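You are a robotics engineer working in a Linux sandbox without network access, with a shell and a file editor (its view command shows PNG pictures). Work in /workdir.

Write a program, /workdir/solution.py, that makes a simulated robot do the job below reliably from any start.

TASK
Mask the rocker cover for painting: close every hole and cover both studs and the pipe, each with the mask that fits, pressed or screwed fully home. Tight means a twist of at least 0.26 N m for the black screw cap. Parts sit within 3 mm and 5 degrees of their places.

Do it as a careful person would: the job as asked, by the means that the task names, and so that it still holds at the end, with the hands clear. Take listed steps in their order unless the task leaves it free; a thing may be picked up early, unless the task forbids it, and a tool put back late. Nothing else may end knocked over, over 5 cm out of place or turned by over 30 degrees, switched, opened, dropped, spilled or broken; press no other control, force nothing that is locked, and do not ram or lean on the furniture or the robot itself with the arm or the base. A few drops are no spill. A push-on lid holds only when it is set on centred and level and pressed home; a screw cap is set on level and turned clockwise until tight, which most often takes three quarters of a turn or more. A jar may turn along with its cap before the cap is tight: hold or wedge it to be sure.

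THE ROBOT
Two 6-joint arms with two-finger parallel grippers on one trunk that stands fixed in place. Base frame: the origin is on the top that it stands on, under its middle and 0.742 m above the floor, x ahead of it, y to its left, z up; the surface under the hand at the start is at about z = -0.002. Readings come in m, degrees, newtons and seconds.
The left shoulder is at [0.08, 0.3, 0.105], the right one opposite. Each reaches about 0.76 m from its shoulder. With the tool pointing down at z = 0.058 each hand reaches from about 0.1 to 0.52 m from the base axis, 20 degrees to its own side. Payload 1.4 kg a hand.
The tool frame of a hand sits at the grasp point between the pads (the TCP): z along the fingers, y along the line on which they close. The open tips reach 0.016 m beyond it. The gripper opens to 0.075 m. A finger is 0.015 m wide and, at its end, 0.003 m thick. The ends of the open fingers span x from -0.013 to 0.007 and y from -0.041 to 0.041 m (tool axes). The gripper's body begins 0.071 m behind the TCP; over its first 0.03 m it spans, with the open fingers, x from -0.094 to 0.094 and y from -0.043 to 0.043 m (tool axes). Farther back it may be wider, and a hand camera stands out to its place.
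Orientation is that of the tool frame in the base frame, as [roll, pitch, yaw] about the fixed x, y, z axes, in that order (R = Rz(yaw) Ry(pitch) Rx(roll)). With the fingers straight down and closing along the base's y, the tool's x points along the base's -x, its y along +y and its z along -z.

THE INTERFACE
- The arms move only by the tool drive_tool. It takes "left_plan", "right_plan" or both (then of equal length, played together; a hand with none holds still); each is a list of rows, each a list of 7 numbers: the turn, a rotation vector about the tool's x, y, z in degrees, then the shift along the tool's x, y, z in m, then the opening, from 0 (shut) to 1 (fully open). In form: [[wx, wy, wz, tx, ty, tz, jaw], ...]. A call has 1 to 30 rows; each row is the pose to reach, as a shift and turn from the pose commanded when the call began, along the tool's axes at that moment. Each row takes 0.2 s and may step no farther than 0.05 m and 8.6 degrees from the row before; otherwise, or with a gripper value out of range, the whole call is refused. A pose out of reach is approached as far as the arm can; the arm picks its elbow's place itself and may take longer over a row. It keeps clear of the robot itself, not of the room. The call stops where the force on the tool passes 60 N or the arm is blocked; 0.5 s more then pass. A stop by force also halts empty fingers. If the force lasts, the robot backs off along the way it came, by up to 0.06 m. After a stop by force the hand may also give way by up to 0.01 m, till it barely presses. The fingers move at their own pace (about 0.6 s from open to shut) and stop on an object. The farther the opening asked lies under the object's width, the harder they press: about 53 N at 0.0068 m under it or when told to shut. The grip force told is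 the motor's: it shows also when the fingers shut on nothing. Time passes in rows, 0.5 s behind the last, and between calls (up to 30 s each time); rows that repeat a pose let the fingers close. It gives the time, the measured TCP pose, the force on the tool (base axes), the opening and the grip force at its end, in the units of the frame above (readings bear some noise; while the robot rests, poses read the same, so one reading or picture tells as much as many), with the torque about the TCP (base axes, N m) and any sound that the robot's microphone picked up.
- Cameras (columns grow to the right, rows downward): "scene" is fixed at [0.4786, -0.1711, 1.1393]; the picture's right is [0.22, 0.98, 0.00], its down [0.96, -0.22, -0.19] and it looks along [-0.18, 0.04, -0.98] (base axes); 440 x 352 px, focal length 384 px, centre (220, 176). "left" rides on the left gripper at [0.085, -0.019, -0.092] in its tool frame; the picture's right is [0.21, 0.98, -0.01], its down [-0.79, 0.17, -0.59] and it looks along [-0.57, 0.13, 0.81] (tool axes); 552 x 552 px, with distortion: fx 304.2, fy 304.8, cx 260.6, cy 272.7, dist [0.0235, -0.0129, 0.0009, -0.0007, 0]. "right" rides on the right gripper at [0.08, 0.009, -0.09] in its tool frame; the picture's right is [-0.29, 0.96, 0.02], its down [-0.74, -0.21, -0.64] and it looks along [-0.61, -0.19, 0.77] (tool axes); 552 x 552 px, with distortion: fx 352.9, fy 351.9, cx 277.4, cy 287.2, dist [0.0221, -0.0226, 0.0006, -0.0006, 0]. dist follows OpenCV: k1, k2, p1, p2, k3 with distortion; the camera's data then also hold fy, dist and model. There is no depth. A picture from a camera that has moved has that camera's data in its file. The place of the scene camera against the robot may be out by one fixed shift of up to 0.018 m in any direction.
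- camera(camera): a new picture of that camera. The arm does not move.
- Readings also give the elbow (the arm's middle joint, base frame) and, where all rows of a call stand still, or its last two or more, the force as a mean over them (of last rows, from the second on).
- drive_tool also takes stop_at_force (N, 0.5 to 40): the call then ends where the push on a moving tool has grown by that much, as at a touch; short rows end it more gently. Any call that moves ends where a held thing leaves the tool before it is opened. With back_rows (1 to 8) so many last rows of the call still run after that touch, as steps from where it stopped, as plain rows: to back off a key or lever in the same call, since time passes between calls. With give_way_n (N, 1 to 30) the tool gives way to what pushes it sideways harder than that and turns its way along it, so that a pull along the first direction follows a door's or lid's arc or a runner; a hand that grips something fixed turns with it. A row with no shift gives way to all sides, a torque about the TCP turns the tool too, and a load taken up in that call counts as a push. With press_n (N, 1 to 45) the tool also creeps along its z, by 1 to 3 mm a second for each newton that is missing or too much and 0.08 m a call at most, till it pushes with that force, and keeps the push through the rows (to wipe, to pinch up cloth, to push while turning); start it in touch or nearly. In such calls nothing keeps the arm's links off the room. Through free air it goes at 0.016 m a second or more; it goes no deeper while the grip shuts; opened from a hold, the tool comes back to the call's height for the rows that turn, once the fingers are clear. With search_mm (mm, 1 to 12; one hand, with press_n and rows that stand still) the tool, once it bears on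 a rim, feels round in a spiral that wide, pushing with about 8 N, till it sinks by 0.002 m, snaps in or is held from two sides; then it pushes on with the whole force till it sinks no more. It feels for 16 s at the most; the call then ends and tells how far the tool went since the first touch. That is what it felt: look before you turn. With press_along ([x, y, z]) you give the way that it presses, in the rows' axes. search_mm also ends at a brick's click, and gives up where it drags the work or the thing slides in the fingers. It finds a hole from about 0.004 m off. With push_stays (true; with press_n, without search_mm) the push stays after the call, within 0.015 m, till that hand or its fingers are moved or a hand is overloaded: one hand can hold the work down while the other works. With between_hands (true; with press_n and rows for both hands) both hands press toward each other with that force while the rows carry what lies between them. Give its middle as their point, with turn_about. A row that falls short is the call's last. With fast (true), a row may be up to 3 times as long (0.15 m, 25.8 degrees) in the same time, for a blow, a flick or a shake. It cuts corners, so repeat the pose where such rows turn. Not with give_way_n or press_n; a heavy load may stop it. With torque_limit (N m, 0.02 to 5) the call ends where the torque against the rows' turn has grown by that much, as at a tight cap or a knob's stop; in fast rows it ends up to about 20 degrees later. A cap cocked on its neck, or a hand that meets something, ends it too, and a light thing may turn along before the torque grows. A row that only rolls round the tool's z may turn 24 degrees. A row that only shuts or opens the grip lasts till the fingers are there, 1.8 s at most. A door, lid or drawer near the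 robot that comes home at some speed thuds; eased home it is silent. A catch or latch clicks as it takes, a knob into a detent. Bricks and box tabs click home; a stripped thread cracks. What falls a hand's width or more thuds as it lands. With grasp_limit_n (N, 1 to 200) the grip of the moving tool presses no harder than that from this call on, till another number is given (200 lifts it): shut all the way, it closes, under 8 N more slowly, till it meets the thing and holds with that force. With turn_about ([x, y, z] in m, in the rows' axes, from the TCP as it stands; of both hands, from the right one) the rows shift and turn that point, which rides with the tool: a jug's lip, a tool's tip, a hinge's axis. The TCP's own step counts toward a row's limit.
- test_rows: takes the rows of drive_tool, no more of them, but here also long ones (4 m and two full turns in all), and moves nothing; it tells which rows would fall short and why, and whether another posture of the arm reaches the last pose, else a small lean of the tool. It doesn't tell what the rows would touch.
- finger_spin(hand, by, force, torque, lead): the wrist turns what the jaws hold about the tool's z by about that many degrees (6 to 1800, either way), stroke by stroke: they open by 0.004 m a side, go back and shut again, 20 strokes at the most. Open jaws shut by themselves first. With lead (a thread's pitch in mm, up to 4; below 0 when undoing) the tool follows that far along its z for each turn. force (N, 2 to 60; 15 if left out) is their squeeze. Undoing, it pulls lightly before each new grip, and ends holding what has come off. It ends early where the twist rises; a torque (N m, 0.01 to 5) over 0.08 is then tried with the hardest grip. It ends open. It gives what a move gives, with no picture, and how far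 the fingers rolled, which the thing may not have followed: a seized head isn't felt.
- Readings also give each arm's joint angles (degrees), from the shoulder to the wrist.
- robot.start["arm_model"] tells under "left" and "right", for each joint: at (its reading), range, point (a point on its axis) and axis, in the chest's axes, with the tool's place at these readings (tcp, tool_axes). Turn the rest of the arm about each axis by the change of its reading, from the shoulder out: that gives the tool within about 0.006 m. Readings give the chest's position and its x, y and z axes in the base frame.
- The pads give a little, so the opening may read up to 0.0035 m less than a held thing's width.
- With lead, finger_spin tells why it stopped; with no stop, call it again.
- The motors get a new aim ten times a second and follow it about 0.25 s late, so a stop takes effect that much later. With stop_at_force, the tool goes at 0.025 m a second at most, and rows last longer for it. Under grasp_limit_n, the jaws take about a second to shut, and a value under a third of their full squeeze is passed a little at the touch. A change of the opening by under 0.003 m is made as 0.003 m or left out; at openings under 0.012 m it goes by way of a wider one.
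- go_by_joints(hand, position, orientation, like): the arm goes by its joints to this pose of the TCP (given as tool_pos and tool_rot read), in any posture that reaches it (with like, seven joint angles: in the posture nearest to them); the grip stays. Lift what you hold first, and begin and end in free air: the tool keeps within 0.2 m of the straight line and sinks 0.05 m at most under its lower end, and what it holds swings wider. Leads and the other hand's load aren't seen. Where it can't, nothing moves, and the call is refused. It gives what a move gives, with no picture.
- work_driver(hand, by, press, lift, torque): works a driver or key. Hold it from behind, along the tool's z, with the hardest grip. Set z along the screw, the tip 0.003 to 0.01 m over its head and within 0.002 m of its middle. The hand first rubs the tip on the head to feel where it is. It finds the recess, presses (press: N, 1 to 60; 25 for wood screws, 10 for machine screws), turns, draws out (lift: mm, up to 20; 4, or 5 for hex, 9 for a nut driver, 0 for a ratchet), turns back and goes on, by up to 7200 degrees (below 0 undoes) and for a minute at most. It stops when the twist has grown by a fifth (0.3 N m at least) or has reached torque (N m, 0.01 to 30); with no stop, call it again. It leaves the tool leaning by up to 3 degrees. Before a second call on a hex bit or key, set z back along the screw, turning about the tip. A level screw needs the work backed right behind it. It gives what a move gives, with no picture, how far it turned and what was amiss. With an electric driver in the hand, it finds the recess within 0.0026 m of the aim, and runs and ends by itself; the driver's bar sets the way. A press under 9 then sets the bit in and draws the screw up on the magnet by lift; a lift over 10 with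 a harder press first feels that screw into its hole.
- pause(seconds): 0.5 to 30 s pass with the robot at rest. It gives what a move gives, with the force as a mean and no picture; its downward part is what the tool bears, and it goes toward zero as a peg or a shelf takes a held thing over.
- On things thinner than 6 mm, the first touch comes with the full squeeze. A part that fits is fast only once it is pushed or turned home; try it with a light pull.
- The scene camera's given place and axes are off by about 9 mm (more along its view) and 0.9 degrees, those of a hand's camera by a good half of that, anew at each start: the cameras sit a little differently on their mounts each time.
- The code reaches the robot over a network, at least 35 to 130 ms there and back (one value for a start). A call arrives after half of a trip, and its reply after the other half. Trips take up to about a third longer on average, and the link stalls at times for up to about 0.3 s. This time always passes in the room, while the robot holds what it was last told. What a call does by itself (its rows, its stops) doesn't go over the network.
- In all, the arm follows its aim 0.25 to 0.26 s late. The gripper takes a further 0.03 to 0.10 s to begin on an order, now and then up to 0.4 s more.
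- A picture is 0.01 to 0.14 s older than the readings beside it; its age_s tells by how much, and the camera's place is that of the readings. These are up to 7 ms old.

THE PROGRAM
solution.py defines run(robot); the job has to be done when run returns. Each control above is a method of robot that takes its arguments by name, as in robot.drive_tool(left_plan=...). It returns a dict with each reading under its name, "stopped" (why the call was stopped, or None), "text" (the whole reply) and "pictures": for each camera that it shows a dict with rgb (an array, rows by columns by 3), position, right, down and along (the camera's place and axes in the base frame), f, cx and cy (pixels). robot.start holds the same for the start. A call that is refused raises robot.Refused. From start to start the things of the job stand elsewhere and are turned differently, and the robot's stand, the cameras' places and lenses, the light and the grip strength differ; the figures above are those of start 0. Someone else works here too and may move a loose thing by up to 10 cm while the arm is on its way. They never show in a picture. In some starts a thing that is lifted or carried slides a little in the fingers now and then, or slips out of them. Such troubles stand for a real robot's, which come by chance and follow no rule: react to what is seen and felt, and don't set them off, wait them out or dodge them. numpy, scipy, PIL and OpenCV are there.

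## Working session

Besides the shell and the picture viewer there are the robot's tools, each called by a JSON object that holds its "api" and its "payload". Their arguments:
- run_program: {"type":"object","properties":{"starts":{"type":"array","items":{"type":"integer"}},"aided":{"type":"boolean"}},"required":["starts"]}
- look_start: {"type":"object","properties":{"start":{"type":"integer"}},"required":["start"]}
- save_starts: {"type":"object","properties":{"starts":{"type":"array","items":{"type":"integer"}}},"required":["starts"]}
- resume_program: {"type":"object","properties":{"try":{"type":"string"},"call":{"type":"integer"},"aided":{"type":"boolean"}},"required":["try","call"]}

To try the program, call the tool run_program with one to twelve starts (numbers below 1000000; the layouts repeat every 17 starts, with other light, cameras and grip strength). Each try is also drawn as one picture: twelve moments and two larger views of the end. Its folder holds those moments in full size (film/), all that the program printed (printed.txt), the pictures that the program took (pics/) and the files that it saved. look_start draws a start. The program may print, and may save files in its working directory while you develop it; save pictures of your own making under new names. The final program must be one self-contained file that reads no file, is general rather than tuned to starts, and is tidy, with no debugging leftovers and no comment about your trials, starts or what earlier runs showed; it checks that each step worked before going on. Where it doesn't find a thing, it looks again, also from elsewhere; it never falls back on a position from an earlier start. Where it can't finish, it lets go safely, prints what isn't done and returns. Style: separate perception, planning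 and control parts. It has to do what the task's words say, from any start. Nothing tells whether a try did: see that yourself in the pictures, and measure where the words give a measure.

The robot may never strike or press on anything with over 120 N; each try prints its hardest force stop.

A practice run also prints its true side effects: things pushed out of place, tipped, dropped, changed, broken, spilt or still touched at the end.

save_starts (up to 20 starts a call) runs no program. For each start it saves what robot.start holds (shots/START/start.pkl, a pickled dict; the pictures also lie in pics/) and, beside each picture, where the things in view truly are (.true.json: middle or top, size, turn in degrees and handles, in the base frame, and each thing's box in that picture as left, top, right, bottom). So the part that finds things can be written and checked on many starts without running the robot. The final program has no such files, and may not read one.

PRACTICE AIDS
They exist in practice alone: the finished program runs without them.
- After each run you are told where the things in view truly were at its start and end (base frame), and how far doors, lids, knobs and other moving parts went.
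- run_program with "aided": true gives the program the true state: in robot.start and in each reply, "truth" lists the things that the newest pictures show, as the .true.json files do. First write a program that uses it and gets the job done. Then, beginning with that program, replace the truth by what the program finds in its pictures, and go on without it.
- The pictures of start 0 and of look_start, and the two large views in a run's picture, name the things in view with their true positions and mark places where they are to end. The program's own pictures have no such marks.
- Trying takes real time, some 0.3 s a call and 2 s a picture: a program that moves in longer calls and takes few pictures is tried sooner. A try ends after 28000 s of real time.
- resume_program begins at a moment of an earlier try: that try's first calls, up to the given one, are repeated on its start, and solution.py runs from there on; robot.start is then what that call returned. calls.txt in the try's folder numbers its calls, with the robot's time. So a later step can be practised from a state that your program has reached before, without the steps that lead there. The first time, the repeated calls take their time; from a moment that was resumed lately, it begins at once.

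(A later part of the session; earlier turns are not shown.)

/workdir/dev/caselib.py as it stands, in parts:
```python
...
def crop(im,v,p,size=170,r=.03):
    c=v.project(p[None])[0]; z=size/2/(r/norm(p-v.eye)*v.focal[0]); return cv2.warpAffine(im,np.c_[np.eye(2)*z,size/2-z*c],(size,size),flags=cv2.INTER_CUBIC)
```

```bash
cd /workdir && cmp solution.py tmp/solution_038.py && echo same && ls runs | tail -14 && ls runs/038_start300 runs/038_start300/film && wc -l solution.py && for s in 300 301 302 303 304 305 306 307 308 309; do echo "== $s"; cat runs/038_start$s/printed.txt | tail -25; done
```

```text
same
037_start182
037_start183
037_start184
037_start185
038_start300
038_start301
038_start302
038_start303
038_start304
038_start305
038_start306
038_start307
038_start308
038_start309
runs/038_start300:
calls.txt
film
film.png
pics
printed.txt
solution.py

runs/038_start300/film:
00_0s.png
01_47s.png
02_88s.png
03_145s.png
04_226s.png
05_311s.png
06_477s.png
07_623s.png
08_767s.png
09_945s.png
10_1107s.png
11_1321s.png
2883 solution.py
== 300
black screw cap: there is no such mask where it seemed to be
yellow bung: stopped in row 11 (left hand): the held thing left the tool; the commanded pose is now the measured one
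yellow bung: it has slipped out of the fingers
All masks are home.
== 301
yellow bung: there is no such mask where it seemed to be
All masks are home.
== 302
All masks are home.
== 303
All masks are home.
== 304
green stud cap: it has slipped out of the fingers
All masks are home.
== 305
black screw cap: there is no such mask where it seemed to be
black screw cap: there is no such mask where it seemed to be
yellow bung: there is no such mask where it seemed to be
All masks are home.
== 306
All masks are home.
== 307
orange sensor mask: the arm fell short
All masks are home.
== 308
yellow bung: there is no such mask where it seemed to be
yellow bung: there is no such mask where it seemed to be
yellow bung: there is no such mask where it seemed to be
yellow bung: there is no such mask where it seemed to be
All masks are home.
== 309
yellow bung: it does not sit straight in its seat
yellow bung: there is no such mask where it seemed to be
yellow bung: there is no such mask where it seemed to be
All masks are home.
```

View /workdir/runs/038_start300/film.png

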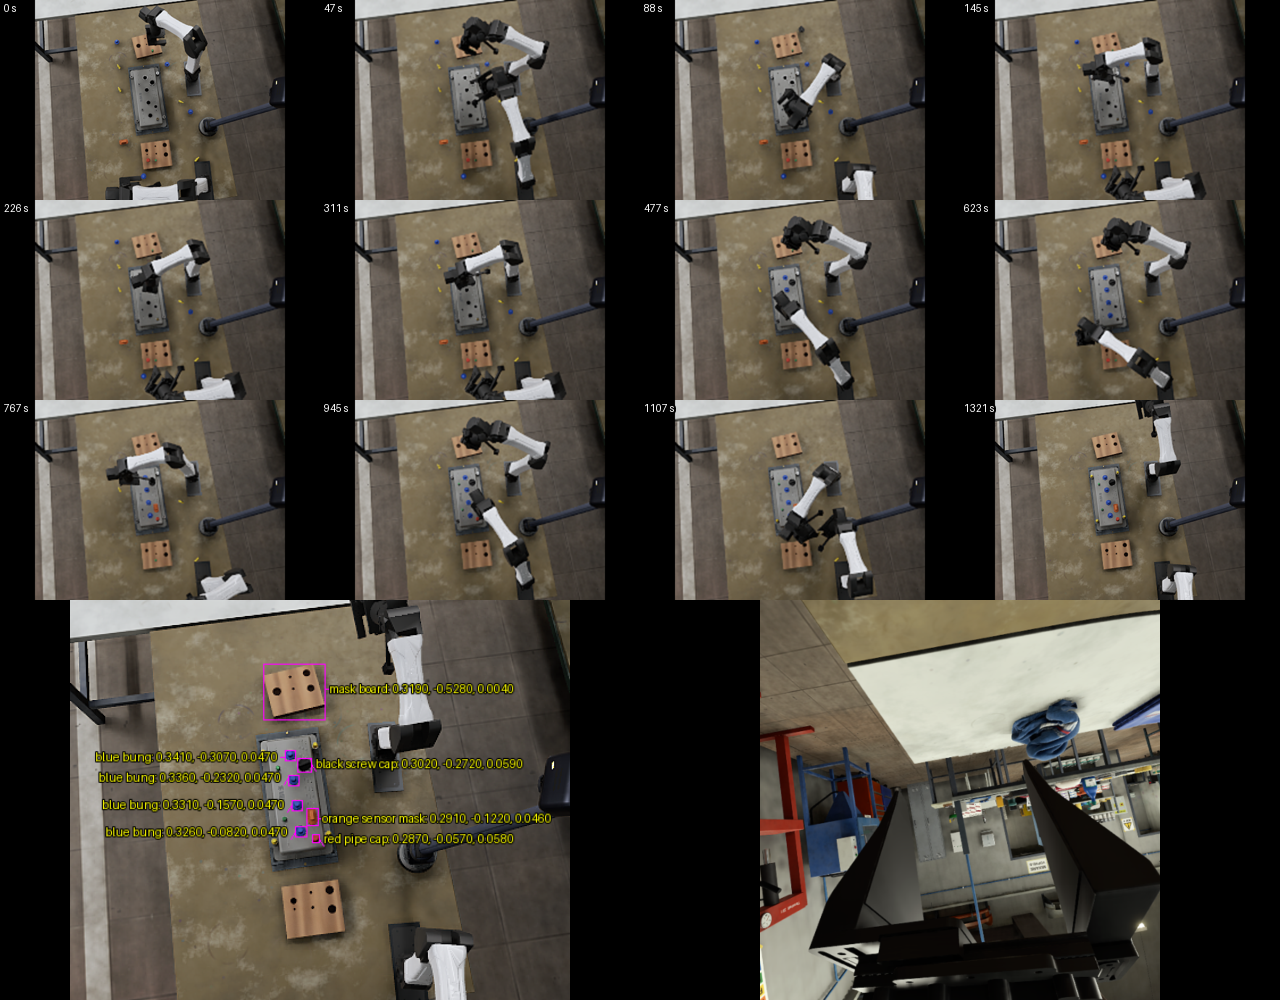

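```bash
cd /workdir && python3 -c "
from PIL import Image
for s in range(300,310):
    print(s, Image.open(f'runs/038_start{s}/film.png').size)
"; ls runs/038_start300/pics | tail -12; tail -12 runs/038_start300/calls.txt | cut -c1-250
```

```text
300 (1280, 1000)
301 (1280, 1000)
302 (1280, 1000)
303 (1280, 1000)
304 (1280, 1000)
305 (1280, 1000)
306 (1280, 1000)
307 (1280, 1000)
308 (1280, 1000)
309 (1280, 1000)
974_left.json
974_left.png
976_left.json
976_left.png
977_scene.json
977_scene.png
980_left.json
980_left.png
986_right.json
986_right.png
997_right.json
997_right.png
992 1307.7 s drive_tool
993 1307.8 s camera
994 1308.2 s test_rows
995 1310.4 s drive_tool
996 1310.5 s camera
997 1310.9 s test_rows
998 1313.1 s drive_tool
999 1313.2 s camera
1000 1313.6 s test_rows
1001 1316.4 s drive_tool
1002 1316.5 s test_rows
1003 1320.9 s drive_tool
```

```bash
cd /workdir && cmp solution.py tmp/solution_038.py && echo same && for s in 300 301 302 303 304 305 306 307 308 309; do cmp solution.py runs/038_start$s/solution.py; echo "$s: $(ls runs/038_start$s/pics/*.png | xargs -n1 basename | sort -n | tail -8 | tr '\n' ' ') | last call $(tail -1 runs/038_start$s/calls.txt)"; done; python3 -c "
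from PIL import Image
import glob
print(Image.open(sorted(glob.glob('runs/038_start300/film/*.png'))[-1]).size)
"
```

```text
same
300: 1038_right.png 1041_right.png 1044_right.png 1047_right.png 1050_right.png 1053_right.png 1056_right.png 1059_right.png  | last call 1003 1320.9 s drive_tool
301: 883_right.png 886_right.png 889_right.png 892_right.png 895_right.png 899_right.png 902_right.png 905_right.png  | last call 852 1131.5 s drive_tool
302: 1041_right.png 1044_right.png 1047_right.png 1050_right.png 1053_right.png 1056_right.png 1059_right.png 1062_right.png  | last call 1006 1335.2 s drive_tool
303: 1027_left.png 1030_left.png 1033_left.png 1036_left.png 1039_left.png 1042_left.png 1045_left.png 1048_left.png  | last call 990 1389.3 s drive_tool
304: 916_right.png 919_right.png 922_right.png 925_right.png 928_right.png 931_right.png 938_left.png 941_left.png  | last call 887 1143.8 s drive_tool
305: 1060_right.png 1063_right.png 1066_right.png 1069_right.png 1072_right.png 1075_right.png 1078_right.png 1081_right.png  | last call 1024 1401.5 s drive_tool
306: 965_right.png 968_right.png 971_right.png 974_right.png 977_right.png 980_right.png 983_right.png 986_right.png  | last call 931 1277.3 s drive_tool
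307: 985_right.png 988_right.png 993_right.png 996_right.png 999_right.png 1002_right.png 1005_right.png 1008_right.png  | last call 951 1322.6 s drive_tool
308: 960_right.png 963_right.png 969_left.png 972_left.png 975_left.png 978_left.png 981_left.png 984_left.png  | last call 930 1277.3 s drive_tool
309: 1042_left.png 1045_left.png 1049_left.png 1052_left.png 1055_left.png 1058_left.png 1061_left.png 1064_left.png  | last call 1006 1361.0 s drive_tool
(640, 400)
```

```bash
cd /workdir && mkdir -p tmp/end038 && python3 - <<'E'
from PIL import Image, ImageDraw
import glob, numpy as np, cv2
tiles=[]
for s in range(300,310):
    im=Image.open(sorted(glob.glob(f'runs/038_start{s}/film/*.png'))[-1]).convert('RGB')
    a=np.array(im); hsv=cv2.cvtColor(a,cv2.COLOR_RGB2HSV)
    m=((hsv[...,0]>103)&(hsv[...,0]<122)&(hsv[...,1]>150)&(hsv[...,2]>110)).astype(np.float32)
    m[:, :200]=0; m[:,440:]=0
    d=cv2.boxFilter(m,-1,(90,90)); 
    ys,xs=np.nonzero(d>=d.max()*0.98); cx,cy=int(xs.mean()),int(ys.mean())
    t=im.crop((cx-90,cy-90,cx+90,cy+90)).resize((630,630),Image.LANCZOS)
    ImageDraw.Draw(t).text((5,5),str(s),fill=(255,255,255))
    tiles.append(t)
for k,grp in enumerate((tiles[:6],tiles[6:])):
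    cols=3 if k==0 else 2
    W=Image.new('RGB',(630*cols,1260))
    for i,t in enumerate(grp): W.paste(t,((i%cols)*630,(i//cols)*630))
    W.save(f'tmp/end038/ends_{k}.png')
E
```

```text
(no output)
```

View /workdir/tmp/end038/ends_0.png

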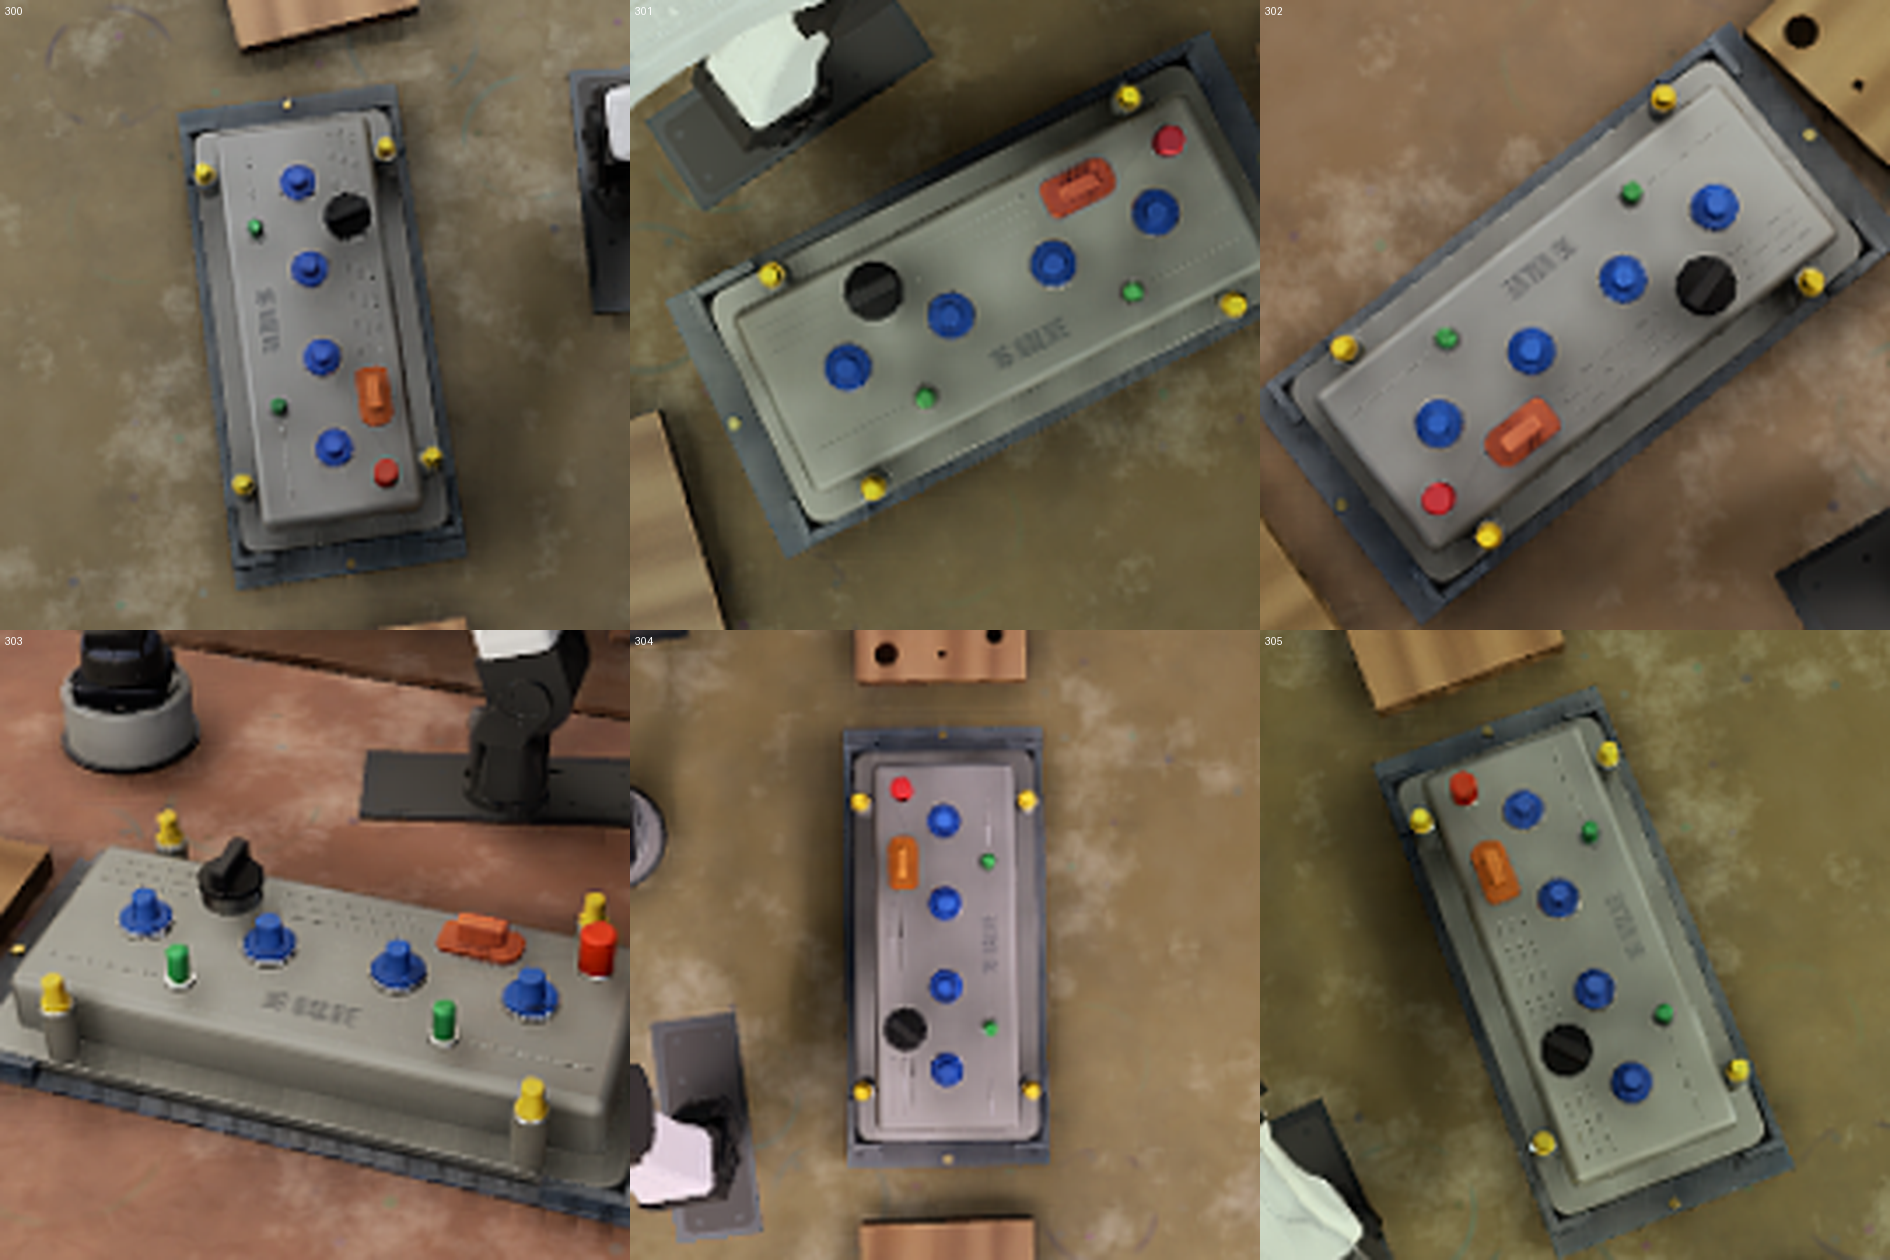

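View /workdir/tmp/end038/ends_1.png

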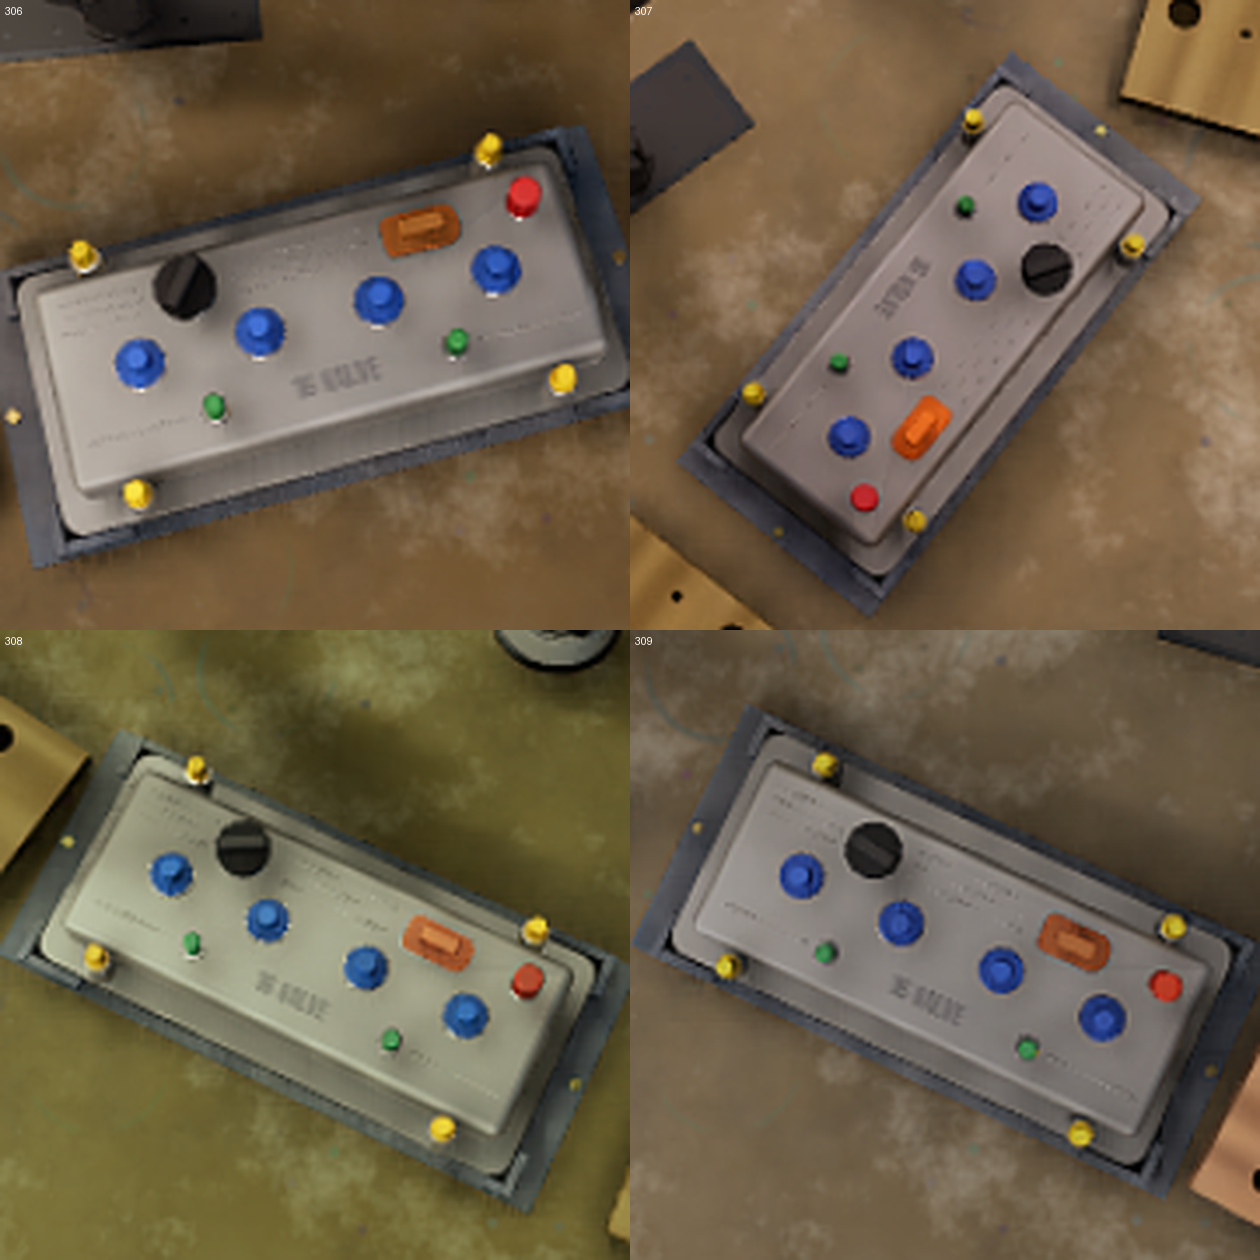

